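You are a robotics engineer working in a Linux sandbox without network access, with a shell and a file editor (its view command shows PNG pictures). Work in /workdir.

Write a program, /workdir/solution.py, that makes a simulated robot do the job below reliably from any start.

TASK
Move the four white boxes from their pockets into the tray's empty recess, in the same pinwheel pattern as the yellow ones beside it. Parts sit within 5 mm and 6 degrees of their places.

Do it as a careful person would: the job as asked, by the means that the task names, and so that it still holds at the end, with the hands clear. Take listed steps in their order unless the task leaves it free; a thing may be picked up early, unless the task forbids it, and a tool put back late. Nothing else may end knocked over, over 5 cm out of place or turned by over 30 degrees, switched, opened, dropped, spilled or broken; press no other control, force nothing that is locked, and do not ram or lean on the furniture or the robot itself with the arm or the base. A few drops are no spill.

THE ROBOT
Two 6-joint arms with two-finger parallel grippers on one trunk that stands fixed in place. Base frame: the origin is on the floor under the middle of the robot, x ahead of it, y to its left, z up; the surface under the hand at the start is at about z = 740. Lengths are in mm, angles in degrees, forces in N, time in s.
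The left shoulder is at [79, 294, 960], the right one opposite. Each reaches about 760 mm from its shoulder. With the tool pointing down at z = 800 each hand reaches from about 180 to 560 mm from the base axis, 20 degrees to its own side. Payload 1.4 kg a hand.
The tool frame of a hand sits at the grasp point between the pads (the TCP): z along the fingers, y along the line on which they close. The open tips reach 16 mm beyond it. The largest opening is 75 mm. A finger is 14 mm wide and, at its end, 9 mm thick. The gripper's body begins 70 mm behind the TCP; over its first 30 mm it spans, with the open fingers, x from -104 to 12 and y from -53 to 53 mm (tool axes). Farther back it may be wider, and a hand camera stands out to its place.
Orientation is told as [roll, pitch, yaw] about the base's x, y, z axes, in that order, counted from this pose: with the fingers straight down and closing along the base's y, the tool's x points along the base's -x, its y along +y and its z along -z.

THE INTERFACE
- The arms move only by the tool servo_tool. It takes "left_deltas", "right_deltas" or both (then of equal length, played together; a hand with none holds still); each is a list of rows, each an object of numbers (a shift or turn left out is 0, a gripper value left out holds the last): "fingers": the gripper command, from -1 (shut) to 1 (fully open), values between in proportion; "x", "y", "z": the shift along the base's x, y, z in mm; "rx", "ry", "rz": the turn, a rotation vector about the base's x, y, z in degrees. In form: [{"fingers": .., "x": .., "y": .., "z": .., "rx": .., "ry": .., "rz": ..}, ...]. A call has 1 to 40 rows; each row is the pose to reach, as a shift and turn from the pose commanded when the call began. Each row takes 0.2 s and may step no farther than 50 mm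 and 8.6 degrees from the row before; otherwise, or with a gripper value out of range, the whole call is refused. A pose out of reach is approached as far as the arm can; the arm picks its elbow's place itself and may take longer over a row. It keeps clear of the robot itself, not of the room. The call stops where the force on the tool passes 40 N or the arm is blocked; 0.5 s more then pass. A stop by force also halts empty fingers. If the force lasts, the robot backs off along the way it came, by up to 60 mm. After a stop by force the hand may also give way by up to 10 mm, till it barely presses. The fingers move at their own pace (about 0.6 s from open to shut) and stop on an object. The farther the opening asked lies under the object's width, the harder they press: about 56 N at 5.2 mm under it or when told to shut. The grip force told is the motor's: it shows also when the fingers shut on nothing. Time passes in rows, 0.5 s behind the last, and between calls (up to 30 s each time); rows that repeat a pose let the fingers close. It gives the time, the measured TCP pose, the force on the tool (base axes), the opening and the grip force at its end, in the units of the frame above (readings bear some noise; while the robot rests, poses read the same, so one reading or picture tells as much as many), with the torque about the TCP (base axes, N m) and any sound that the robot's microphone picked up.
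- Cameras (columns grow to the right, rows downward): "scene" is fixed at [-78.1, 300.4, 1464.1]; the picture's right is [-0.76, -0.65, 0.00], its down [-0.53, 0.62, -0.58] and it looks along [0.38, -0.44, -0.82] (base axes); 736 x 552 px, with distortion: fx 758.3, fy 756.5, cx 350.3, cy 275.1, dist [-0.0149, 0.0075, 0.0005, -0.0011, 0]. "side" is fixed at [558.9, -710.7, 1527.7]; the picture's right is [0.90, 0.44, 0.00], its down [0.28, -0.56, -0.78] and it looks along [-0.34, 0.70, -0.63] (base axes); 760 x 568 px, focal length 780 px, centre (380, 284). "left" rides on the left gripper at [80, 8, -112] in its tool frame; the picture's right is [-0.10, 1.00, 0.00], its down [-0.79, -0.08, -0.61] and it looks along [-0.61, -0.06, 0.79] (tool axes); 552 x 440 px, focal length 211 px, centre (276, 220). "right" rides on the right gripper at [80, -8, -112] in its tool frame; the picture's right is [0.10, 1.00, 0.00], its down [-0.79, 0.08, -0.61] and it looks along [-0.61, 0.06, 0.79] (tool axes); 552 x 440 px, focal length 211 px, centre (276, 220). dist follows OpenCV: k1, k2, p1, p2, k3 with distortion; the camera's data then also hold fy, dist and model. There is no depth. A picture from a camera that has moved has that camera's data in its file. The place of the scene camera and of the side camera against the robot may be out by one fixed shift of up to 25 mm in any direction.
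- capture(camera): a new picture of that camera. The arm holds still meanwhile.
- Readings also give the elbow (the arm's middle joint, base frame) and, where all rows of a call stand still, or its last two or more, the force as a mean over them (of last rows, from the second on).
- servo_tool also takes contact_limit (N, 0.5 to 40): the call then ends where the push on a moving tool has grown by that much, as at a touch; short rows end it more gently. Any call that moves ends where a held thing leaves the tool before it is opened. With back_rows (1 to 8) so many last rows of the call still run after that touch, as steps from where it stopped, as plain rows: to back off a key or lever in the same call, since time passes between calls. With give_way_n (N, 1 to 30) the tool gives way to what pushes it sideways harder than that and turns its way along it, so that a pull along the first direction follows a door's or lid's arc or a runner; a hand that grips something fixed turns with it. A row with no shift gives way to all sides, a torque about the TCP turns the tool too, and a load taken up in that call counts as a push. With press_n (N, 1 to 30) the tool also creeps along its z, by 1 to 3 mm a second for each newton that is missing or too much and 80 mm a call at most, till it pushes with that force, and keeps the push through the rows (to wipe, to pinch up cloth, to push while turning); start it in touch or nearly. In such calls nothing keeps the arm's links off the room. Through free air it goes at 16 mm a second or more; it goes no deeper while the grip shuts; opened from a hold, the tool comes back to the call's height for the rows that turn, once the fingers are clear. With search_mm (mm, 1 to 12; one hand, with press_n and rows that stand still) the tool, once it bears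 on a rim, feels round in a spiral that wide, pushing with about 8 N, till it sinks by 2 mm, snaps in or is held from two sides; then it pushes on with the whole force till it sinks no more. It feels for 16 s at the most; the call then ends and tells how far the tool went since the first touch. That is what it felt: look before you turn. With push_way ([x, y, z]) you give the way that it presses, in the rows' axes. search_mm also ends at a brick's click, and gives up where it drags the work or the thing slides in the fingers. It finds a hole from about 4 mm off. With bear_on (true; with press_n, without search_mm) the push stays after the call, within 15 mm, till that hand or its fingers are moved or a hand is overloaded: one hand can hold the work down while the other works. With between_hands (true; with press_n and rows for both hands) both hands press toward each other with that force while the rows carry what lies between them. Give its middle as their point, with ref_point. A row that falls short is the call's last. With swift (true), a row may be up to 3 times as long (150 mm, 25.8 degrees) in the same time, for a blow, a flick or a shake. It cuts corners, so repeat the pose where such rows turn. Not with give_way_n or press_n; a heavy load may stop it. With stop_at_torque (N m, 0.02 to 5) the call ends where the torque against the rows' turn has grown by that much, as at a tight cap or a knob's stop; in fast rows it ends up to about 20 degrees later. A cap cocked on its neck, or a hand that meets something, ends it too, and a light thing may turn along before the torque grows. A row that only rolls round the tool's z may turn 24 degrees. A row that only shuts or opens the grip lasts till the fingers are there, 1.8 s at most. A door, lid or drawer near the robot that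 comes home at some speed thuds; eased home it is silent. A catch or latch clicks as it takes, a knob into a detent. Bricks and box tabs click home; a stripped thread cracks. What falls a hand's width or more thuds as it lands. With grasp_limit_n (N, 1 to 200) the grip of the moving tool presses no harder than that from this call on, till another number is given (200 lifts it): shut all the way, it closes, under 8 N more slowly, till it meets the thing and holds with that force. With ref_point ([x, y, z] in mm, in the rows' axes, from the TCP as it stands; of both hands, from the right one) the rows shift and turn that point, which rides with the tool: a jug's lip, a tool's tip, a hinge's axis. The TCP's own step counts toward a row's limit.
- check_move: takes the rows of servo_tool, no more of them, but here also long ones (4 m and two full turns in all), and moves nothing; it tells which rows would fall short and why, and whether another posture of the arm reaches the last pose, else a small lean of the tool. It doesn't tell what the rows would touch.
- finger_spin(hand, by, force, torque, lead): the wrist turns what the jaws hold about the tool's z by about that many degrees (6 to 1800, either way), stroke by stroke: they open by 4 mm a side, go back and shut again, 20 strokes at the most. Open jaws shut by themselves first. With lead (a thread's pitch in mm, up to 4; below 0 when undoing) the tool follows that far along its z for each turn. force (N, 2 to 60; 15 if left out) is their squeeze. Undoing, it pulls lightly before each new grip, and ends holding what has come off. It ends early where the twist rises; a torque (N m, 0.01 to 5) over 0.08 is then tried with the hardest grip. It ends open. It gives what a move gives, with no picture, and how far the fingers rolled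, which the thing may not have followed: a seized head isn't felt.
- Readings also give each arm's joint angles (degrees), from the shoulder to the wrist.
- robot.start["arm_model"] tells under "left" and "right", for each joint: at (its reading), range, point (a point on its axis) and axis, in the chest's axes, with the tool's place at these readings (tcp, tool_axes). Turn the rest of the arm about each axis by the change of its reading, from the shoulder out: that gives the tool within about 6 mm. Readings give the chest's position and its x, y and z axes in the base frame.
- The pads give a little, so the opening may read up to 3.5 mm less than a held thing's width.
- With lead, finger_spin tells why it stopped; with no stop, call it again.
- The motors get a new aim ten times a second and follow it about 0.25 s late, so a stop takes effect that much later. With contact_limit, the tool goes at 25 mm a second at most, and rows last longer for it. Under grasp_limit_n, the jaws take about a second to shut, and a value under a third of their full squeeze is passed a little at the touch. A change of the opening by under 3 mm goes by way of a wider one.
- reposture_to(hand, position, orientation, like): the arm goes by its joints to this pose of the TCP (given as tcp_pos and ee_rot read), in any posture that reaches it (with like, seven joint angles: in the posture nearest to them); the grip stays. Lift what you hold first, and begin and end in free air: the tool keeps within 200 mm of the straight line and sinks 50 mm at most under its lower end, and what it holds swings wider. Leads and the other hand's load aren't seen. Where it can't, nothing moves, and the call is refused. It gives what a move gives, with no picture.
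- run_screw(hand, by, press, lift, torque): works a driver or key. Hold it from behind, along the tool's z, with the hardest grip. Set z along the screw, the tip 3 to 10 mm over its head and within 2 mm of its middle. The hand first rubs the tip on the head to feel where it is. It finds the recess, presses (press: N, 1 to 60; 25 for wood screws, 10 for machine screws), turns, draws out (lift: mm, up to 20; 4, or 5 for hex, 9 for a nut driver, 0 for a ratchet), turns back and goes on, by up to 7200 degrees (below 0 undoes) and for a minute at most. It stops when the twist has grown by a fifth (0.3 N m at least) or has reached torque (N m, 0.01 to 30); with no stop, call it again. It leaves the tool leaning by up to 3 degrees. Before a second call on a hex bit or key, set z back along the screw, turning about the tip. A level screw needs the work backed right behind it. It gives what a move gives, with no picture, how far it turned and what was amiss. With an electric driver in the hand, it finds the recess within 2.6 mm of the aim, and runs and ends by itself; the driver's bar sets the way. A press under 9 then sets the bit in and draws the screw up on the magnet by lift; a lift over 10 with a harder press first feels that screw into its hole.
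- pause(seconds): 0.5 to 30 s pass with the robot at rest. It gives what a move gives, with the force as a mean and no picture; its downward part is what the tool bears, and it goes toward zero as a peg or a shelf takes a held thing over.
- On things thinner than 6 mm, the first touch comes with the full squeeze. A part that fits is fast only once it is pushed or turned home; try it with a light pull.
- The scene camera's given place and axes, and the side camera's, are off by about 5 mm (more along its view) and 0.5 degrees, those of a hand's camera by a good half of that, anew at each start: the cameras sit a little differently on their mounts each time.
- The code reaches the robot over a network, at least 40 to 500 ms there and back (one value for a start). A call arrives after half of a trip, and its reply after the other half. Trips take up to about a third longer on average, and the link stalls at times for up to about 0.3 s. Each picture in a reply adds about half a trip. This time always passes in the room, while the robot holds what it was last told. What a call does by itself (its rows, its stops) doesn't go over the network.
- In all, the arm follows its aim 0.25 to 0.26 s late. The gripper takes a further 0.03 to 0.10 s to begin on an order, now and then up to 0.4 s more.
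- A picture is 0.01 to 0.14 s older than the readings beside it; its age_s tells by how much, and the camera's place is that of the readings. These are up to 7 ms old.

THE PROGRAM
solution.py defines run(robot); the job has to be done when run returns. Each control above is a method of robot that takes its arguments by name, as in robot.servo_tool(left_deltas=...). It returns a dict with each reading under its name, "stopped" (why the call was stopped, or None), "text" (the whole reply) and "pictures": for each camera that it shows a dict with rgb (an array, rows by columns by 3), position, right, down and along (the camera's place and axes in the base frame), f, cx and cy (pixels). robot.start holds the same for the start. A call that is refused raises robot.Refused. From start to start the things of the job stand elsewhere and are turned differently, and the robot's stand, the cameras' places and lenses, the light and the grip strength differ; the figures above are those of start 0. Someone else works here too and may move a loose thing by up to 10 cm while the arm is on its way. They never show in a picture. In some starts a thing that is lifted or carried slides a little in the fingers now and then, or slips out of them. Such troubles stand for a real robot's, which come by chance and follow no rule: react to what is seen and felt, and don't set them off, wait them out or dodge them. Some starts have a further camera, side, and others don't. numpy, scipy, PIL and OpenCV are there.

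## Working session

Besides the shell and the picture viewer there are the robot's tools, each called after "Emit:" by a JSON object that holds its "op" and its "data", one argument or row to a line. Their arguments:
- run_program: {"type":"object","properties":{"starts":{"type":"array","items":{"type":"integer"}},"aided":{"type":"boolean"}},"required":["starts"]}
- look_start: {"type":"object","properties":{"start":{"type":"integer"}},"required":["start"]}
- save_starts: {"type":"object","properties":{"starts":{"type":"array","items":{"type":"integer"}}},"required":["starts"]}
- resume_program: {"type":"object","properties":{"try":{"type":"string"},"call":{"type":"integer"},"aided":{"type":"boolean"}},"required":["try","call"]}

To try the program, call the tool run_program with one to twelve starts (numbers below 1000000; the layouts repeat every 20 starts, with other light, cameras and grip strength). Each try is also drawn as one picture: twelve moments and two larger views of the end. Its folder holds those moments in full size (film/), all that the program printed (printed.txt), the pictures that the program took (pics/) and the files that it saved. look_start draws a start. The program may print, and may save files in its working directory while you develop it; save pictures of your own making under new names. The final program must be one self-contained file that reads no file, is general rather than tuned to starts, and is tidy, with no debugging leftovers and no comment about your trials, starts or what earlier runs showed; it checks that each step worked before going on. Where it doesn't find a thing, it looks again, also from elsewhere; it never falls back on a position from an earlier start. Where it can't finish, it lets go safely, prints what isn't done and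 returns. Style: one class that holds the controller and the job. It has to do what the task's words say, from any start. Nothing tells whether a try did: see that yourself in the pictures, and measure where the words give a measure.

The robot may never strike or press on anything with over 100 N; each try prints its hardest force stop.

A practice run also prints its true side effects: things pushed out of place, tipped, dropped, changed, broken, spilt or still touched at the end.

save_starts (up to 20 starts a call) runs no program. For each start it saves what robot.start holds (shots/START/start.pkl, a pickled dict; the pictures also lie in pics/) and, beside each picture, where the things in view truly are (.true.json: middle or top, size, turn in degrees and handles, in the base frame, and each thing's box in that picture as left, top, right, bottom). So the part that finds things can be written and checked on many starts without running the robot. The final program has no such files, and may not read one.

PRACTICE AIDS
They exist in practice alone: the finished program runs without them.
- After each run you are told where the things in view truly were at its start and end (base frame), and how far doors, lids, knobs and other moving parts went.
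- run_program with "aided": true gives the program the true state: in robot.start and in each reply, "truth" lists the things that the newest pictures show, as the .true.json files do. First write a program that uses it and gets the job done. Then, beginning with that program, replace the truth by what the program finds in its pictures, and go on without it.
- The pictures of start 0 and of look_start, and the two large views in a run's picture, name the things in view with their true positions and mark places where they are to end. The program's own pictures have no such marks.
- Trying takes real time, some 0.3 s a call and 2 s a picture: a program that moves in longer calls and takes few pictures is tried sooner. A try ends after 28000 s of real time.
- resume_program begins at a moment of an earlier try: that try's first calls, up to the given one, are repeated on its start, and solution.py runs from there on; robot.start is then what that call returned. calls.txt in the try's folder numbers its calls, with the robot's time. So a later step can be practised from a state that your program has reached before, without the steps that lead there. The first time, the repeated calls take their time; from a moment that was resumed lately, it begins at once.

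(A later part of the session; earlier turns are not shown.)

```bash
cd /workdir/dev; ls -la; cat mk.sh; cat p0_head.py p0_init.py p1_vision.py
```

```text
total 344
drwxr-xr-x 2 agent agent  4096 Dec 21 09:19 .
drwxr-xr-x 8 agent agent  4096 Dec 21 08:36 ..
-rw-r--r-- 1 agent agent  1503 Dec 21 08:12 base.py
-rw-r--r-- 1 agent agent   848 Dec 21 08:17 cal1.py
-rw-r--r-- 1 agent agent  1886 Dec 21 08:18 cal2.pkl
-rw-r--r-- 1 agent agent  4952 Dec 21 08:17 cal2.py
-rw-r--r-- 1 agent agent  2331 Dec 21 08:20 cal3.py
-rw-r--r-- 1 agent agent   864 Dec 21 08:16 chk.py
-rw-r--r-- 1 agent agent 53502 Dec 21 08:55 core.py
-rw-r--r-- 1 agent agent  3459 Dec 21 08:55 dbg.py
-rw-r--r-- 1 agent agent   937 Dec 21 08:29 kin.py
-rw-r--r-- 1 agent agent   258 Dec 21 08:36 mk.sh
-rw-r--r-- 1 agent agent   104 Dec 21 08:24 mkx.sh
-rw-r--r-- 1 agent agent  1158 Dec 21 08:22 off.py
-rw-r--r-- 1 agent agent  2067 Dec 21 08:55 ov.py
-rw-r--r-- 1 agent agent  4826 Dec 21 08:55 p0_head.py
-rw-r--r-- 1 agent agent   415 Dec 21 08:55 p0_init.py
-rw-r--r-- 1 agent agent 16484 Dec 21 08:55 p1_vision.py
-rw-r--r-- 1 agent agent  5235 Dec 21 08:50 p2_boxes.py
-rw-r--r-- 1 agent agent  8208 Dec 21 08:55 p3_arm.py
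-rw-r--r-- 1 agent agent  7630 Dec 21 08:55 p4_look.py
-rw-r--r-- 1 agent agent 10704 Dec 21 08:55 p5_job.py
-rw-r--r-- 1 agent agent    48 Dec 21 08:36 p6_tail.py
-rw-r--r-- 1 agent agent   475 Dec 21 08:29 plot.py
-rw-r--r-- 1 agent agent   836 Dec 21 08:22 t1.py
-rw-r--r-- 1 agent agent  1002 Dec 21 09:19 t10.py
-rw-r--r-- 1 agent agent  1295 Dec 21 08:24 t2.py
-rw-r--r-- 1 agent agent   795 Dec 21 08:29 t3.py
-rw-r--r-- 1 agent agent 97550 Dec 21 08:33 t4.pkl
-rw-r--r-- 1 agent agent  1847 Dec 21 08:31 t4.py
-rw-r--r-- 1 agent agent  1570 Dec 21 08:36 t5.py
-rw-r--r-- 1 agent agent   802 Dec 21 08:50 t6.py
-rw-r--r-- 1 agent agent  1938 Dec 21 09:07 t7.py
-rw-r--r-- 1 agent agent   750 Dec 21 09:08 t8.py
-rw-r--r-- 1 agent agent   864 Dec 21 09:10 t9.py
-rw-r--r-- 1 agent agent   829 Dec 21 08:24 x2.py
-rw-r--r-- 1 agent agent  2419 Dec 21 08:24 x_base.py
-rw-r--r-- 1 agent agent  1162 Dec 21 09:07 zoom.py
cd /workdir/dev; cat p0_head.py p0_init.py p1_vision.py p2_boxes.py p3_arm.py p4_look.py p5_job.py > core.py
if [ "$1" = final ]; then cat core.py p6_tail.py > ../solution.py; else cat core.py dbg.py > ../solution.py; fi
python3 -m py_compile ../solution.py
"""Packs four white boxes into the tray's empty recess, in the pattern of the yellow ones.

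The arms' readings are some millimetres and degrees off, so the work is steered by the hand
cameras: in each picture the edges of tray, fingers and boxes are fitted to their known shapes.
Poses are 4 x 4 matrices, in millimetres. The tray frame has its origin on the table under the
tray's middle, x from the pockets toward the recesses and z up.
"""
from itertools import permutations, product
from types import SimpleNamespace

import cv2
import numpy as np
from scipy.spatial.transform import Rotation

HANDS = ("left", "right")
TABLE_Z = 740.0

# The tray and the boxes, in the tray frame.
TRAY_HALF = np.array([120.0, 160.0])
TRAY_TOP = 12.0
FLOOR = 7.0
POCKETS = [np.array([-72.0, 52.0 * k]) for k in range(-2, 3)]
POCKET_HALF = np.array([29.0, 15.0])
RECESS = np.array([55.0, -64.25])
RECESS_HALF = np.array([43.75, 43.75])
PATTERN = np.array([55.0, 64.25])
PATTERN_HALF = np.array([42.6, 42.6, 11.0])
HANDLE_BARS = [((0.0, 149.0 * side, 48.0), (56.0, 6.0, 6.0)) for side in (-1, 1)] + [
    ((50.0 * end, 149.0 * side, 27.0), (6.0, 6.0, 27.0)) for side in (-1, 1) for end in (-1, 1)]
BOX_HALF = np.array([28.0, 14.0, 11.0])
BEVEL = 1.0
SLOT_OFFSET = np.array([14.25, 28.75])
FREE_STRIP_X = -16.0

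# A finger's outline in the tool frame, y counted from its pad: camera-side edge and sloping edge.
FINGER_FRONT = np.array([[7, 2.0, 12.5], [7, 3.8, 2.5], [7, 7.3, -16.5], [7, 17.7, -40.5], [7, 22.0, -50.5]])
FINGER_BACK = np.array([[7, 0, 12.5], [-8.5, 0, 12.5], [-20, 0, 0], [-35.5, 0, -17], [-70, 0, -43.5]])
FINGER_END = 16.0
GRIP_DEPTH = 13.0
GRIP_PLAY = 17.0
DOWNWARD = np.diag([-1.0, 1.0, -1.0, 1.0])

ELBOW_LEAST = 38.0
JOINT_MARGIN = 7.0
PARKING = {"left": (270.0, 350.0, 980.0), "right": (270.0, -350.0, 980.0)}
OUTLOOKS = [(-100, -40), (-100, -150), (-90, 90), (-10, -70), (0, -210), (0, 130), (-170, -60), (70, -100)]

# Offsets of the hand, in millimetres and degrees, from which a doubtful fit of the tray is begun.
SCATTER = np.vstack([np.zeros(6), *(np.diag([8, 8, 8, 3.5, 3.5, 3.5]) * sign for sign in (-1, 1))])

# How an edge shows in a picture.
YELLOW, RIM, GROOVE, STEP, CREASE, DARK = range(6)


def shift(x=0.0, y=0.0, z=0.0):
    pose = np.eye(4)
    pose[:3, 3] = x, y, z
    return pose


def turn(x=0.0, y=0.0, z=0.0):
    pose = np.eye(4)
    pose[:3, :3] = Rotation.from_rotvec([x, y, z], degrees=True).as_matrix()
    return pose


def inverse(pose):
    return np.linalg.inv(pose)


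def carried(pose, points):
    return np.asarray(points) @ pose[:3, :3].T + pose[:3, 3]


def heading(pose):
    return np.degrees(np.arctan2(pose[1, 0], pose[0, 0]))


def rotation_vector(matrix):
    return Rotation.from_matrix(matrix[:3, :3]).as_rotvec(degrees=True)


def tilt(pose):
    return np.degrees(np.arccos(np.clip(pose[2, 2], -1, 1)))


def gap(goal, pose):
    """Shift and turn that lead from pose to goal, in the axes that both are given in."""
    return np.r_[goal[:3, 3] - pose[:3, 3], rotation_vector(goal[:3, :3] @ pose[:3, :3].T)]


def moved(pose, step):
    """The pose after a shift and a turn about its own origin, both in the outer axes."""
    result = turn(*step[3:]) @ pose
    result[:3, 3] = pose[:3, 3] + step[:3]
    return result


def between(start, goal, part):
    """A tool pose part of the way to goal; the hand turns the way that keeps it facing ahead."""
    bearings = [heading(pose @ turn(z=90)) - 90 for pose in (start @ DOWNWARD, goal @ DOWNWARD)]
    first, last = (np.array(bearings) + 180) % 360 - 180
    rest = gap(turn(z=-last) @ goal, turn(z=-first) @ start)[3:]
    pose = turn(z=first + part * (last - first)) @ turn(*rest * part) @ turn(z=-first) @ start
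    pose[:3, 3] = start[:3, 3] + part * (goal[:3, 3] - start[:3, 3])
    return pose


def corners(half):
    return np.array(list(product((-1, 1), repeat=3))) * half


def edge(start, end, outward, kind, spacing=4.0, margin=2.5):
    """Samples of a straight edge, one row each: point, direction, outward direction, kind."""
    start, end = np.asarray(start, float), np.asarray(end, float)
    length = np.linalg.norm(end - start)
    along = (end - start) / length
    reach = np.linspace(margin, length - margin, max(2, round(length / spacing)))
    return np.c_[start + reach[:, None] * along, np.tile(np.r_[along, outward, kind], (len(reach), 1))]


def sides(middle, half):
    """The four sides of a level rectangle: both ends and the outward direction."""
    for axis, sign in product((0, 1), (-1, 1)):
        outward, along = sign * np.eye(2)[axis], np.eye(2)[1 - axis]
        centre = middle + outward * half[:2]
        yield centre - along * half[:2], centre + along * half[:2], outward


class Setback(Exception):
    """A step did not work out; the job goes on from a fresh look."""


class PinwheelPacker:
    def __init__(self, robot):
        self.robot = robot
        self.state = dict(robot.start)
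        self.arms = {hand: self.arm_model(hand) for hand in HANDS}
        self.hand = None
        self.tray = shift(400, 0, TABLE_Z)
        self.slots = []
        self.boxes = []
        self.lost_at = None
        self.held = None
        self.grip = None
        self.strain = np.zeros(3)

    # ---- Pictures and edge fitting

    @staticmethod
    def develop(picture):
        """A picture with the layers that the edge search uses, and its camera's pose as read."""
        rgb = cv2.GaussianBlur(picture["rgb"].astype(np.float32), (0, 0), 0.6)
        red, green, blue = cv2.split(rgb)
        total = red + green + blue + 20
        yellowness = (np.minimum(red, green) - blue) / total
        greenness = (green - red) / total
        read = shift(*picture["position"])
        axes = np.c_[picture["right"], picture["down"], picture["along"]]
        read[:3, :3] = Rotation.from_matrix(axes).as_matrix()
        return SimpleNamespace(
            rgb=rgb, tint=cv2.merge([yellowness, greenness, np.log(total)]), read=read,
            focal=picture["f"], centre=np.array([picture["cx"], picture["cy"]]) - 0.5,
            clear=np.ones(total.shape, np.uint8))

    @staticmethod
    def pixels(view, points):
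        """Where points, given in the camera's frame, show in the picture."""
        return points[..., :2] / np.maximum(points[..., 2:], 1.0) * view.focal + view.centre

    @staticmethod
    def sample(layer, pixels):
        pixels = pixels.astype(np.float32)
        flat = pixels.reshape(len(pixels), -1, 2)
        values = cv2.remap(layer, flat[..., 0], flat[..., 1], cv2.INTER_LINEAR)
        return values.reshape(pixels.shape[:-1] + layer.shape[2:])

    @staticmethod
    def hidden(eye, points, solids):
        """Which points lie behind or in one of the solids, each a pose and a half size."""
        result = np.zeros(len(points), bool)
        for pose, half in solids:
            local = inverse(pose)
            origin = carried(local, eye)
            ray = carried(local, points) - origin + 1e-9
            first, second = (-half - origin) / ray, (half - origin) / ray
            enter, leave = np.minimum(first, second).max(1), np.maximum(first, second).min(1)
            result |= (enter < leave) & (enter < 1) & (leave > 0)
        return result

    def profiles(self, view, pose, edges, window):
        """For each edge sample in sight, how much it looks like its edge at offsets across it."""
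        points = carried(pose, edges[:, :3])
        spot = self.pixels(view, points)
        height, width = view.clear.shape
        seen = (points[:, 2] > 25) & np.all((spot > 3) & (spot < [width - 4, height - 4]), axis=1)
        column, row = spot[seen].round().astype(int).T
        seen[seen] = (view.clear[row, column] > 0) | (edges[seen, 9] == DARK)
        edges, spot = edges[seen], spot[seen]
        if not len(edges):
            return None
        along = self.pixels(view, carried(pose, edges[:, :3] + edges[:, 3:6])) - spot
        along /= np.linalg.norm(along, axis=1, keepdims=True) + 1e-9
        across = np.c_[-along[:, 1], along[:, 0]]
        outward = self.pixels(view, carried(pose, edges[:, :3] + edges[:, 6:9])) - spot
        across *= np.where((outward * across).sum(1) < 0, -1, 1)[:, None]
        offsets = np.arange(-window - 2, window + 2.01, 0.25)
        grid = (spot[:, None, None] + across[:, None, None] * offsets[:, None, None]
                + along[:, None, None] * np.array([-1.5, 0.0, 1.5])[:, None])
        rgb, tint = self.sample(view.rgb, grid).mean(2), self.sample(view.tint, grid).mean(2)
        level = rgb.mean(2)
        step = np.linalg.norm(rgb[:, 5:-11] - rgb[:, 11:-5], axis=2) / (level.mean(1)[:, None] + 10)
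        drop = tint[:, :-16] - tint[:, 16:]
        groove = (np.minimum(level[:, 2:-14], level[:, 14:-2]) - level[:, 8:-8]) / (level[:, 8:-8] + 10)
        ridge = (level[:, 8:-8] - np.maximum(level[:, 2:-14], level[:, 14:-2])) / (level[:, 8:-8] + 10)
        by_kind = np.stack([step * np.clip(drop[..., 0] / 0.15, 0, 1),
                            step * np.clip(-drop[..., 1] / 0.04, 0, 1),
                            2 * groove, step, step + 4 * ridge.clip(0),
                            step * np.clip(-drop[..., 2] / 0.3, 0, 1)])
        response = by_kind[edges[:, 9].astype(int), np.arange(len(edges))]
        return SimpleNamespace(edges=edges, spot=spot, across=across, offsets=offsets[8:-8], response=response)

    @staticmethod
    def matches(found, window):
        """The best offset of each profile, to a fraction of a pixel, and whether it is a clear one."""
        response, offsets = found.response, found.offsets
        peak = np.zeros_like(response, bool)
        peak[:, 1:-1] = (response[:, 1:-1] > response[:, :-2]) & (response[:, 1:-1] >= response[:, 2:])
        merit = peak * np.sqrt(np.clip(response, 0, 0.6)) * np.exp(-0.5 * (offsets / window) ** 2)
        best = np.clip(merit.argmax(1), 1, len(offsets) - 2)
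        rows = np.arange(len(best))
        before, top, after = (response[rows, best + k] for k in (-1, 0, 1))
        fraction = np.clip(0.5 * (before - after) / (before - 2 * top + after - 1e-9), -1, 1)
        return offsets[best] + 0.25 * fraction, peak[rows, best] & (top > 0.06)

    def fit(self, view, pose, edges_from, prior, spread, windows, pivot=np.eye(4)):
        """Fits a body's pose in the camera's frame to its edges in the picture, starting from pose.

        edges_from(eye) gives the edge samples that show from that point, in the body's frame.
        spread tells how far the body may lie from prior, along and about the axes of pivot.
        Returns the pose, the share of samples that agree with it and their number.
        """
        stiffness = np.diag(1 / np.square(np.asarray(spread, float)))
        result = SimpleNamespace(pose=pose, share=0.0, count=0)
        for window in windows:
            found = self.profiles(view, result.pose, edges_from(inverse(result.pose)[:3, 3]), window)
            if found is None:
                break
            offset, clear = self.matches(found, window)
            goal = found.spot + found.across * offset[:, None]
            local, across, scale = carried(inverse(pivot), found.edges[:, :3]), found.across, max(0.35, window / 4)
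            frame = result.pose @ pivot
            for _ in range(4):
                points = carried(frame, local)
                miss = ((goal - self.pixels(view, points)) * across).sum(1)
                pull = np.c_[across, -(across * points[:, :2]).sum(1) / points[:, 2]]
                pull = (pull * view.focal / points[:, 2:]) @ frame[:3, :3]
                slope = np.c_[pull, np.radians(np.cross(local, pull))]
                weight = clear / (1 + (miss / scale) ** 2) / (3 * scale) ** 2
                home = gap(inverse(frame) @ prior @ pivot, np.eye(4))
                step = np.linalg.solve(slope.T @ (slope * weight[:, None]) + stiffness,
                                       slope.T @ (miss * weight) + stiffness @ home)
                frame = frame @ moved(np.eye(4), step)
            agree = clear & (np.abs(miss) < 0.8)
            result = SimpleNamespace(pose=frame @ inverse(pivot), share=agree.mean(), count=int(agree.sum()))
        return result

    def slid_into_place(self, view, pose, edges, window):
        """The pose after the swing of the camera that lays the edges best onto the picture's."""
        found = self.profiles(view, pose, edges, window)
        if found is None:
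            return pose
        response = cv2.dilate(np.clip(found.response, 0, 0.3).astype(np.float32), np.ones((1, 17)))
        steps = np.arange(-window, window + 1, 2.0)
        swings = np.array(list(product(steps, steps, np.arange(-4.5, 5, 1.5) * window / 30)))
        x, y = ((found.spot - view.centre) / view.focal).T
        flow = np.stack([np.c_[1 + x * x, x * y], np.c_[x * y, 1 + y * y],
                         np.radians(np.c_[-y, x]) * view.focal])
        index = ((swings @ (flow * found.across).sum(2) + window) * 4).round().astype(int)
        inside = (index >= 0) & (index < response.shape[1])
        votes = (response[np.arange(len(x)), np.clip(index, 0, response.shape[1] - 1)] * inside).sum(1)
        right, down, roll = swings[votes.argmax()]
        return turn(np.degrees(-down / view.focal), np.degrees(right / view.focal), roll) @ pose

    # ---- The shapes

    def solids(self, without=None, margin=0.0):
        """All that stands on or beside the tray, as poses and half sizes."""
        result = [(shift(*PATTERN, FLOOR + BOX_HALF[2]), PATTERN_HALF)]
        result += [(shift(*middle), np.array(half)) for middle, half in HANDLE_BARS]
        result += [(box.pose, box.half) for box in self.boxes if box is not without]
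        return [(pose, half + margin) for pose, half in result]

    def tray_edges(self, eye):
        rows = []
        for start, end, outward in sides(np.zeros(2), TRAY_HALF):
            facing = (eye[:2] - start) @ outward > 0
            for z, kind in ((0.0, RIM), (TRAY_TOP, STEP)) if facing else ((TRAY_TOP, RIM),):
                rows.append(edge([*start, z], [*end, z], [*outward, 0], kind, 7, 14))
        hollows = [(RECESS, RECESS_HALF)] + [
            (pocket, POCKET_HALF) for pocket in POCKETS
            if all(np.linalg.norm(box.pose[:2, 3] - pocket) > 20 for box in self.boxes)]
        for middle, half in hollows:
            for start, end, outward in sides(middle, half):
                out, z = (0.6, TRAY_TOP - 0.6) if (eye[:2] - start) @ outward > 0 else (0.0, FLOOR + 2.0)
                rows.append(edge([*start + out * outward, z], [*end + out * outward, z], [*outward, 0], GROOVE, 5, 4))
        top = FLOOR + 2 * BOX_HALF[2] - 0.2
        for start, end, outward in sides(PATTERN, PATTERN_HALF):
            facing = (eye[:2] - start) @ outward > 0
            rows.append(edge([*start, top], [*end, top], [*outward, 0], STEP if facing else YELLOW, 6))
            if facing and (eye[:2] - start) @ outward > 0.25 * eye[2]:
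                rows.append(edge([*start + outward, TRAY_TOP - 1], [*end + outward, TRAY_TOP - 1],
                                 [*outward, 0], YELLOW, 6))
        rows = np.vstack(rows)
        solids = self.solids(margin=1.5)
        solids[0] = (solids[0][0], PATTERN_HALF - 0.4)
        solids.append((shift(z=FLOOR / 2), np.r_[TRAY_HALF, FLOOR / 2] - 0.2))
        return rows[~self.hidden(eye, rows[:, :3], solids)]

    def box_edges(self, box, pose, eye):
        """The box's rounded edges that show from eye, in its own frame; a resting box's foot is left out."""
        rows, normals = [], np.eye(3)
        for axis, first, second in product(range(3), (-1, 1), (-1, 1)):
            faces = first * normals[axis - 1], second * normals[axis - 2]
            middle = (faces[0] + faces[1]) * (box.half - BEVEL)
            sight = (eye - middle) / np.linalg.norm(eye - middle)
            narrow, wide = sorted(faces, key=lambda face: face @ sight)
            foot = middle[2] < 0 and box is not self.held
            sliver = 0 < narrow @ sight < 0.08 and wide[2] == 0
            if wide @ sight > 0.08 and not foot and not sliver:
                crease = narrow @ sight > 0.08
                bulge = narrow + wide if crease else narrow * (wide @ sight) - wide * min(0, narrow @ sight)
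                middle = middle + BEVEL * bulge / np.linalg.norm(bulge)
                run = normals[axis] * box.half
                rows.append(edge(middle - run, middle + run, narrow, CREASE if crease else STEP, 2.5))
        rows = np.vstack(rows)
        solids = self.solids(without=box, margin=1.2) + [(shift(z=TRAY_TOP / 2), np.r_[TRAY_HALF, TRAY_TOP / 2])]
        return rows[~self.hidden(carried(pose, eye), carried(pose, rows[:, :3]), solids)]

    @staticmethod
    def finger_outline(opening, side):
        return [(line + [0, opening / 2, 0]) * [1, side, 1] for line in (FINGER_FRONT, FINGER_BACK)]

    def finger_edges(self, opening):
        rows = []
        for side in (-1, 1):
            front, back = self.finger_outline(opening, side)
            for line, outward in ((front, side), (back[:4], -side)):
                rows += [edge(start, end, [0, outward, 0], DARK, 1.5, 2)
                         for start, end in zip(line[:-1], line[1:])]
        return np.vstack(rows)

    def mask_gripper(self, view, opening):
        """Marks what the hand's own fingers and body hide."""
        outlines = [[[7, -70, -50], [7, 70, -50], [7, 70, -110], [7, -70, -110]]]
        for side in (-1, 1):
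            front, back = self.finger_outline(opening, side)
            outlines.append(np.vstack([front[::-1], back]))
        for outline in outlines:
            spots = self.pixels(view, carried(inverse(view.mount), outline))
            cv2.fillPoly(view.clear, [spots.round().astype(np.int32)], 0)
        view.clear = cv2.erode(view.clear, np.ones((7, 7), np.uint8))

    def calibrate(self, view, arm, opening):
        """Finds from the open fingers where the camera really sits on the hand."""
        edges = self.finger_edges(opening)
        nominal = inverse(arm.read_mount)
        trials = [self.fit(view, shift(z=depth) @ nominal, lambda eye: edges, nominal, [6, 6, 6, 0.2, 0.2, 0.2],
                           (12, 8, 5, 3, 2, 1.5)) for depth in (-8, 0, 8)]
        arm.mount_fits.append(max(trials, key=lambda trial: trial.share))
        best = max(fit.share for fit in arm.mount_fits)
        steps = [gap(inverse(fit.pose), arm.read_mount) for fit in arm.mount_fits if fit.share >= 0.85 * best]
        arm.mount = moved(arm.read_mount, np.median(steps, axis=0))

    # ---- Finding the tray

    def fit_tray(self, view, guess, doubt, offsets=((0,) * 6,)):
        """Fits the tray's pose in the camera's frame, from a guess and from offsets to it.

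        doubt tells by how many millimetres and degrees the guess may have the hand wrong.
        """
        pivot = inverse(view.mount @ guess)
        trials = []
        for offset in offsets:
            start = guess @ pivot @ moved(np.eye(4), np.array(offset)) @ inverse(pivot)
            if doubt[0] > 3:
                start = self.slid_into_place(view, start, self.tray_edges(inverse(start)[:3, 3]), 24)
            trials.append(self.fit(view, start, self.tray_edges, guess, np.repeat(doubt, 3), (6, 4, 2.5, 1.5), pivot))
        return max(trials, key=lambda trial: trial.count)

    def yellow_spots(self, view):
        """The base-frame places of yellow patches as large as the pattern, the likeliest first."""
        count, labels = cv2.connectedComponents(
            cv2.morphologyEx((view.tint[..., 0] > 0.2).astype(np.uint8), cv2.MORPH_CLOSE, np.ones((5, 5))))
        spots = []
        for label in range(1, count):
            rows, columns = np.nonzero(labels == label)
            rays = np.c_[(np.c_[columns, rows] - view.centre) / view.focal, np.ones(len(rows))]
            rays = rays @ view.read[:3, :3].T
            if len(rows) < 80 or rays[:, 2].max() > -0.2:
                continue
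            points = view.read[:3, 3] + rays * (TABLE_Z + FLOOR + 18 - view.read[2, 3]) / rays[:, 2:]
            middle, size, _ = cv2.minAreaRect(points[:, :2].astype(np.float32))
            if 25 < min(size) and max(size) < 150 and 100 < middle[0] < 800 and abs(middle[1]) < 550:
                spots.append((np.abs(np.array(size) - 90).sum(), np.array(middle)))
        return [middle for _, middle in sorted(spots, key=lambda spot: spot[0])]

    def find_tray(self, view):
        """The tray's pose in the camera's frame, found afresh; None where it doesn't show."""
        trials = []
        for spot in self.yellow_spots(view)[:2]:
            guesses = [inverse(view.read) @ shift(*spot, TABLE_Z) @ turn(z=angle) @ shift(*-PATTERN)
                       for angle in range(0, 360, 6)]
            guesses.sort(key=lambda guess: -self.tray_likeness(view, guess))
            trials += [self.fit_tray(view, guess, (25, 5)) for guess in guesses[:4]]
        trials = [trial for trial in trials if trial.share > 0.4 and trial.count > 70]
        if trials:
            return self.fit_tray(view, max(trials, key=lambda trial: trial.count).pose, (25, 5), SCATTER).pose
        return None

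    def tray_likeness(self, view, pose):
        """How far the mat is green just outside the tray's outline and not inside it."""
        ring = np.vstack([np.linspace(start, end, 15) for start, end, _ in sides(np.zeros(2), TRAY_HALF)])
        green = []
        for scale in (1.1, 0.9):
            spot = self.pixels(view, carried(pose, np.c_[ring * scale, np.full(len(ring), TRAY_TOP)]))
            green.append(self.sample(view.tint, spot[None])[0, :, 1] > 0.04)
        return green[0].sum() - 2 * green[1].sum()
```

```bash
cd /workdir/dev; cat p2_boxes.py p3_arm.py
```

```text
    # ---- Finding the white boxes

    @staticmethod
    def ground(place):
        """The height of the surface on which a box with its middle at this place rests."""
        place = np.asarray(place)[..., :2]
        sunk = np.all(np.abs(place - RECESS) < RECESS_HALF - 11, axis=-1)
        for pocket in POCKETS:
            sunk = sunk | np.all(np.abs(place - pocket) < 4, axis=-1)
        return np.where(sunk, FLOOR, np.where(np.all(np.abs(place) < TRAY_HALF, axis=-1), TRAY_TOP, 0.0))

    def plan_view(self, view, layer, frame, size, scale):
        """The layer as it would lie on a level plane, with the frame's origin in the middle."""
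        to_camera = view.tray @ frame @ shift(-size * scale / 2, -size * scale / 2)
        lens = np.array([[view.focal, 0, view.centre[0]], [0, view.focal, view.centre[1]], [0, 0, 1]])
        mapping = lens @ (to_camera[:3, [0, 1, 3]] * [scale, scale, 1])
        plan = cv2.warpPerspective(layer, mapping, (size, size), flags=cv2.INTER_LINEAR | cv2.WARP_INVERSE_MAP)
        depth = mapping[2, 0] * np.arange(size) + mapping[2, 1] * np.arange(size)[:, None] + mapping[2, 2]
        plan[depth < 30] = 0
        return plan

    def lid_candidates(self, view, half, count):
        """Poses at which the picture shows an even, pale rectangle like the top of such a box."""
        scale, size = 2.0, 360
        long, short = (half[:2] / scale).round().astype(int)
        pale = (view.tint[..., 0] < 0.1) & (np.abs(view.tint[..., 1]) < 0.035) & (view.rgb.mean(2) > 70)
        layers = cv2.merge([view.tint[..., 2], np.float32(pale), np.float32(view.clear)])
        found = []
        for ground, angle in product((0.0, FLOOR, TRAY_TOP), range(0, 180, 6)):
            frame = shift(-40, -20, ground + 2 * half[2]) @ turn(z=angle)
            light, pale, clear = cv2.split(self.plan_view(view, layers, frame, size, scale))
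            inner = (2 * long - 3, 2 * short - 3)
            rough = np.sqrt(np.abs(cv2.blur(light * light, inner) - cv2.blur(light, inner) ** 2))
            sidelong, endlong = cv2.blur(light, (long - 1, 1)), cv2.blur(light, (1, 2 * short - 3))
            steps = [np.roll(endlong, sign * (long - 1), 1) - np.roll(endlong, sign * (long + 1), 1)
                     for sign in (-1, 1)]
            steps += [np.roll(np.roll(sidelong, sign * (short - 1), 0) - np.roll(sidelong, sign * (short + 1), 0),
                              end * (long // 2), 1) for sign in (-1, 1) for end in (-1, 1)]
            score = np.mean([np.sqrt(np.clip(np.maximum(step, -0.6 * step), 0, 0.4)) for step in steps], axis=0)
            score = (score - rough) * (cv2.blur(pale * clear, inner) > 0.85)
            rows, columns = np.nonzero((score > 0.2) & (score == cv2.dilate(score, np.ones((7, 7)))))
            places = carried(frame, np.c_[(np.c_[columns, rows] - size / 2) * scale, np.zeros(len(rows))])
            found += [(score[row, column], shift(*place[:2], ground + half[2]) @ turn(z=angle))
                      for row, column, place in zip(rows, columns, places) if self.ground(place) == ground]
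        best = []
        for _, pose in sorted(found, key=lambda item: -item[0]):
            if all(np.linalg.norm(pose[:2, 3] - other[:2, 3]) > 10 for other in best):
                best.append(pose)
        return best[:count]

    def fit_box(self, view, box, prior, spread, windows, pivot=np.eye(4), start=None):
        """Fits a box's pose in the tray frame; also gives how well the picture bears it out."""
        start = prior if start is None else start
        fit = self.fit(view, view.tray @ start, lambda eye: self.box_edges(box, start, eye),
                       view.tray @ prior, spread, windows, pivot)
        fit.pose = inverse(view.tray) @ fit.pose
        return fit

    def lid_looks(self, view, box, pose):
        """The top's brightness, unevenness and warmth of colour, and its contrast along each side."""
        def shown(points):
            points = carried(pose, np.c_[points, np.full(len(points), box.half[2])])
            spot = self.pixels(view, carried(view.tray, points))[None]
            seen = self.sample(view.clear, spot)[0] > 0
            seen &= ~self.hidden(inverse(view.tray)[:3, 3], points, self.solids(without=box))
            return self.sample(view.rgb, spot)[0], seen

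        grid = np.array(list(product(np.linspace(-1, 1, 13), np.linspace(-1, 1, 7)))) * (box.half[:2] - 3)
        colour, seen = shown(grid)
        if seen.mean() < 0.4:
            return None
        light = np.log(colour[seen].mean(1) + 5)
        red, green, blue = np.median(colour[seen], axis=0)
        contrast = []
        for start, end, outward in sides(np.zeros(2), box.half):
            line = np.linspace(start, end, 14)[1:-1]
            (inside, seen_in), (outside, seen_out) = shown(line - 2.5 * outward), shown(line + 2.5 * outward)
            both = seen_in & seen_out
            if both.sum() > 3:
                contrast.append(np.median(np.log((inside[both] + 5) / (outside[both] + 5)).mean(1)))
        return SimpleNamespace(light=green, rough=light.std(), warmth=(green - blue) / green,
                               green=(green - red) / green, contrast=np.array(contrast), seen=seen.mean())

    # ---- Reach and clearance

    def arm_model(self, hand):
        """An arm's joints and camera mount, and what has been learnt of its errors."""
        model = self.state["arm_model"][hand]
        chest = shift(*self.state["chest position"])
        chest[:3, :3] = np.transpose(self.state["chest axes"])
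        tool = shift(*model["tcp"])
        tool[:3, :3] = Rotation.from_matrix(np.transpose(model["tool_axes"])).as_matrix()
        real = np.any(model["axis"], axis=1)
        at, limits, axes, points = (np.array(model[key], float)[real] for key in ("at", "range", "axis", "point"))
        limits += [JOINT_MARGIN, -JOINT_MARGIN]
        limits[2, 0] = ELBOW_LEAST
        mount = inverse(self.read(hand)) @ self.develop(self.state["pictures"][hand]).read
        return SimpleNamespace(at=at, limits=limits, axes=axes @ chest[:3, :3].T, points=carried(chest, points),
                               tool=chest @ tool, read_mount=mount, mount=mount, mount_fits=[],
                               error=np.zeros(6), looked_from=np.eye(4))

    def reach(self, hand, poses):
        """For tool poses in the tray frame: the degrees left to the nearest joint limit, or -1."""
        arm = self.arms[hand]
        goals = np.array([moved(self.tray @ pose, -arm.error) for pose in poses])
        angles = np.tile(arm.at, (len(goals), 1))
        weight = np.array([1, 1, 1, 4, 4, 4.0])
        for _ in range(30):
            chain, axes, points = np.tile(np.eye(4), (len(goals), 1, 1)), [], []
            for axis, point, change in zip(arm.axes, arm.points, (angles - arm.at).T):
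                axes.append(chain[:, :3, :3] @ axis)
                points.append(chain[:, :3, :3] @ point + chain[:, :3, 3])
                link = np.tile(np.eye(4), (len(goals), 1, 1))
                link[:, :3, :3] = Rotation.from_rotvec(np.outer(change, axis), degrees=True).as_matrix()
                link[:, :3, 3] = point - link[:, :3, :3] @ point
                chain = chain @ link
            tool = chain @ arm.tool
            twist = Rotation.from_matrix(goals[:, :3, :3] @ tool[:, :3, :3].transpose(0, 2, 1))
            miss = np.c_[goals[:, :3, 3] - tool[:, :3, 3], twist.as_rotvec(degrees=True)] * weight
            slope = np.stack([np.c_[np.radians(np.cross(axis, tool[:, :3, 3] - point)), axis] * weight
                              for axis, point in zip(axes, points)], axis=1)
            step = np.linalg.solve(slope @ slope.transpose(0, 2, 1) + 0.05 * np.eye(6), slope @ miss[..., None])
            angles = np.clip(angles + np.clip(step[..., 0], -15, 15), *arm.limits.T)
        spare = np.minimum(angles - arm.limits[:, 0], arm.limits[:, 1] - angles).min(1)
        return np.where(np.linalg.norm(miss, axis=1) < 0.5, spare, -1.0)

    def hand_points(self, hand, opening):
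        """Points all over the fingers, the gripper's body and the camera, in the tool frame."""
        points = []
        for z in (FINGER_END, 12, 9, 6, 3, 0, -5, -12, -20, -30, -42):
            back = np.interp(-z, -FINGER_BACK[1:, 2], FINGER_BACK[1:, 0])
            thickness = max(9.0, np.interp(-z, -FINGER_FRONT[:, 2], FINGER_FRONT[:, 1]))
            points += product(np.linspace(back, 7, 5),
                              np.outer((-1, 1), (opening / 2, opening / 2 + thickness)).ravel(), [z])
        points += product(np.linspace(-104, 12, 12), np.linspace(-58, 58, 12), [-52])
        points += list(self.arms[hand].mount[:3, 3] + corners(np.full(3, 17.0)))
        return np.array(points)

    def clearance(self, poses, points, solids):
        """For each pose, the least distance from the points that ride with it to the solids."""
        poses = np.array(poses)
        cloud = points @ poses[:, :3, :3].transpose(0, 2, 1) + poses[:, None, :3, 3]
        least = cloud[..., 2].min(1)
        for pose, half in solids:
            beyond = np.abs(carried(inverse(pose), cloud)) - half
            distance = np.linalg.norm(np.maximum(beyond, 0), axis=2) + np.minimum(beyond.max(2), 0)
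            least = np.minimum(least, distance.min(1))
        return least

    # ---- Moving

    def read(self, hand):
        """The tool's pose in the base frame, as the motors tell it."""
        pose = shift(*self.state[f"{hand}_tcp_pos"])
        pose[:3, :3] = Rotation.from_euler("xyz", self.state[f"{hand}_ee_rot"], degrees=True).as_matrix()
        return pose @ DOWNWARD

    def tool(self):
        """The working tool's pose in the tray frame: its reading, corrected by the last picture."""
        return inverse(self.tray) @ moved(self.read(self.hand), self.arms[self.hand].error)

    def opening(self):
        return self.state[f"{self.hand}_opening"]

    def rows(self, start, poses):
        """Rows that lead through poses, as shifts and turns from start, all in the tray frame."""
        steps = [gap(self.tray @ pose, self.tray @ start) for pose in poses]
        return [dict(zip(("x", "y", "z", "rx", "ry", "rz"), map(float, step))) for step in steps]

    def servo(self, rows, **options):
        """Plays rows with the working hand. A stop, or a box that has gone, is a setback."""
        before = self.read(self.hand)
        reply = self.robot.servo_tool(**{f"{self.hand}_deltas": rows}, **options)
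        self.state.update(reply)
        asked = np.array([rows[-1].get(axis, 0.0) for axis in "xyz"])
        self.strain += (asked - gap(self.read(self.hand), before)[:3]) @ self.tray[:3, :3]
        if self.held is not None:
            self.held.pose = self.tool() @ self.grip
            if self.opening() < self.held.width - 6:
                self.forget(self.held)
                raise Setback("the box slipped out of the fingers")
        if reply["stopped"]:
            raise Setback(f"the arm stopped: {reply['stopped']}")

    @staticmethod
    def path(start, goals, pace):
        """Poses from start through the goals, at most pace millimetres apart."""
        poses = []
        for goal in goals:
            swing = 2 * np.linalg.norm(gap(between(start, goal, 0.5), start)[3:])
            count = int(np.ceil(max(np.linalg.norm(gap(goal, start)[:3]) / pace, swing / 6.5, 1e-3)))
            poses += [between(start, goal, (k + 1) / count) for k in range(count)]
            start = goal
        return poses

    def move(self, *goals, pace=6.0):
        """Moves through tool poses in the tray frame and comes to rest at the last."""
        start = self.tool()
        poses = self.path(start, goals, pace)
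        poses.append(poses[-1])
        for first in range(0, len(poses), 38):
            part = poses[first:first + 38]
            self.servo(self.rows(start, part))
            start = part[-1]

    def nudge(self, x=0.0, y=0.0, z=0.0, pace=6.0):
        self.move(shift(x, y, z) @ self.tool(), pace=pace)

    def set_fingers(self, opening):
        if abs(opening - self.opening()) > 1.5:
            self.servo([{"fingers": float(np.clip(2 * opening / 75 - 1, -1, 1))}] * 3)

    def route(self, start, goal):
        """Waypoints that lead to goal as low as is safe, over all that stands on the table."""
        points = self.hand_points(self.hand, self.opening())
        if self.held is not None:
            points = np.vstack([points, carried(self.grip, corners(self.held.half))])
        solids = self.solids(without=self.held) + [(np.eye(4), np.array([2000, 2000, 33.0]))]
        for height in np.arange(0, 200, 8.0) + min(start[2, 3], goal[2, 3]):
            ends = [shift(z=max(0.0, height - pose[2, 3])) @ pose for pose in (start, goal)]
            if self.clearance(ends[:1] + self.path(ends[0], ends[1:], 10), points, solids).min() > 13:
                break
        return ends + [goal]

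    def travel(self, goal):
        self.move(*self.route(self.tool(), goal), pace=25.0)

    def engage(self, hand):
        """Makes this the working hand, with the other one out of its way."""
        if hand != self.hand:
            self.hand = HANDS[1 - HANDS.index(hand)]
            self.park()
            self.hand = hand

    def park(self):
        goal = inverse(self.tray) @ shift(*PARKING[self.hand]) @ DOWNWARD
        if np.linalg.norm(gap(goal, self.tool())[:3]) > 40:
            self.travel(goal)
```

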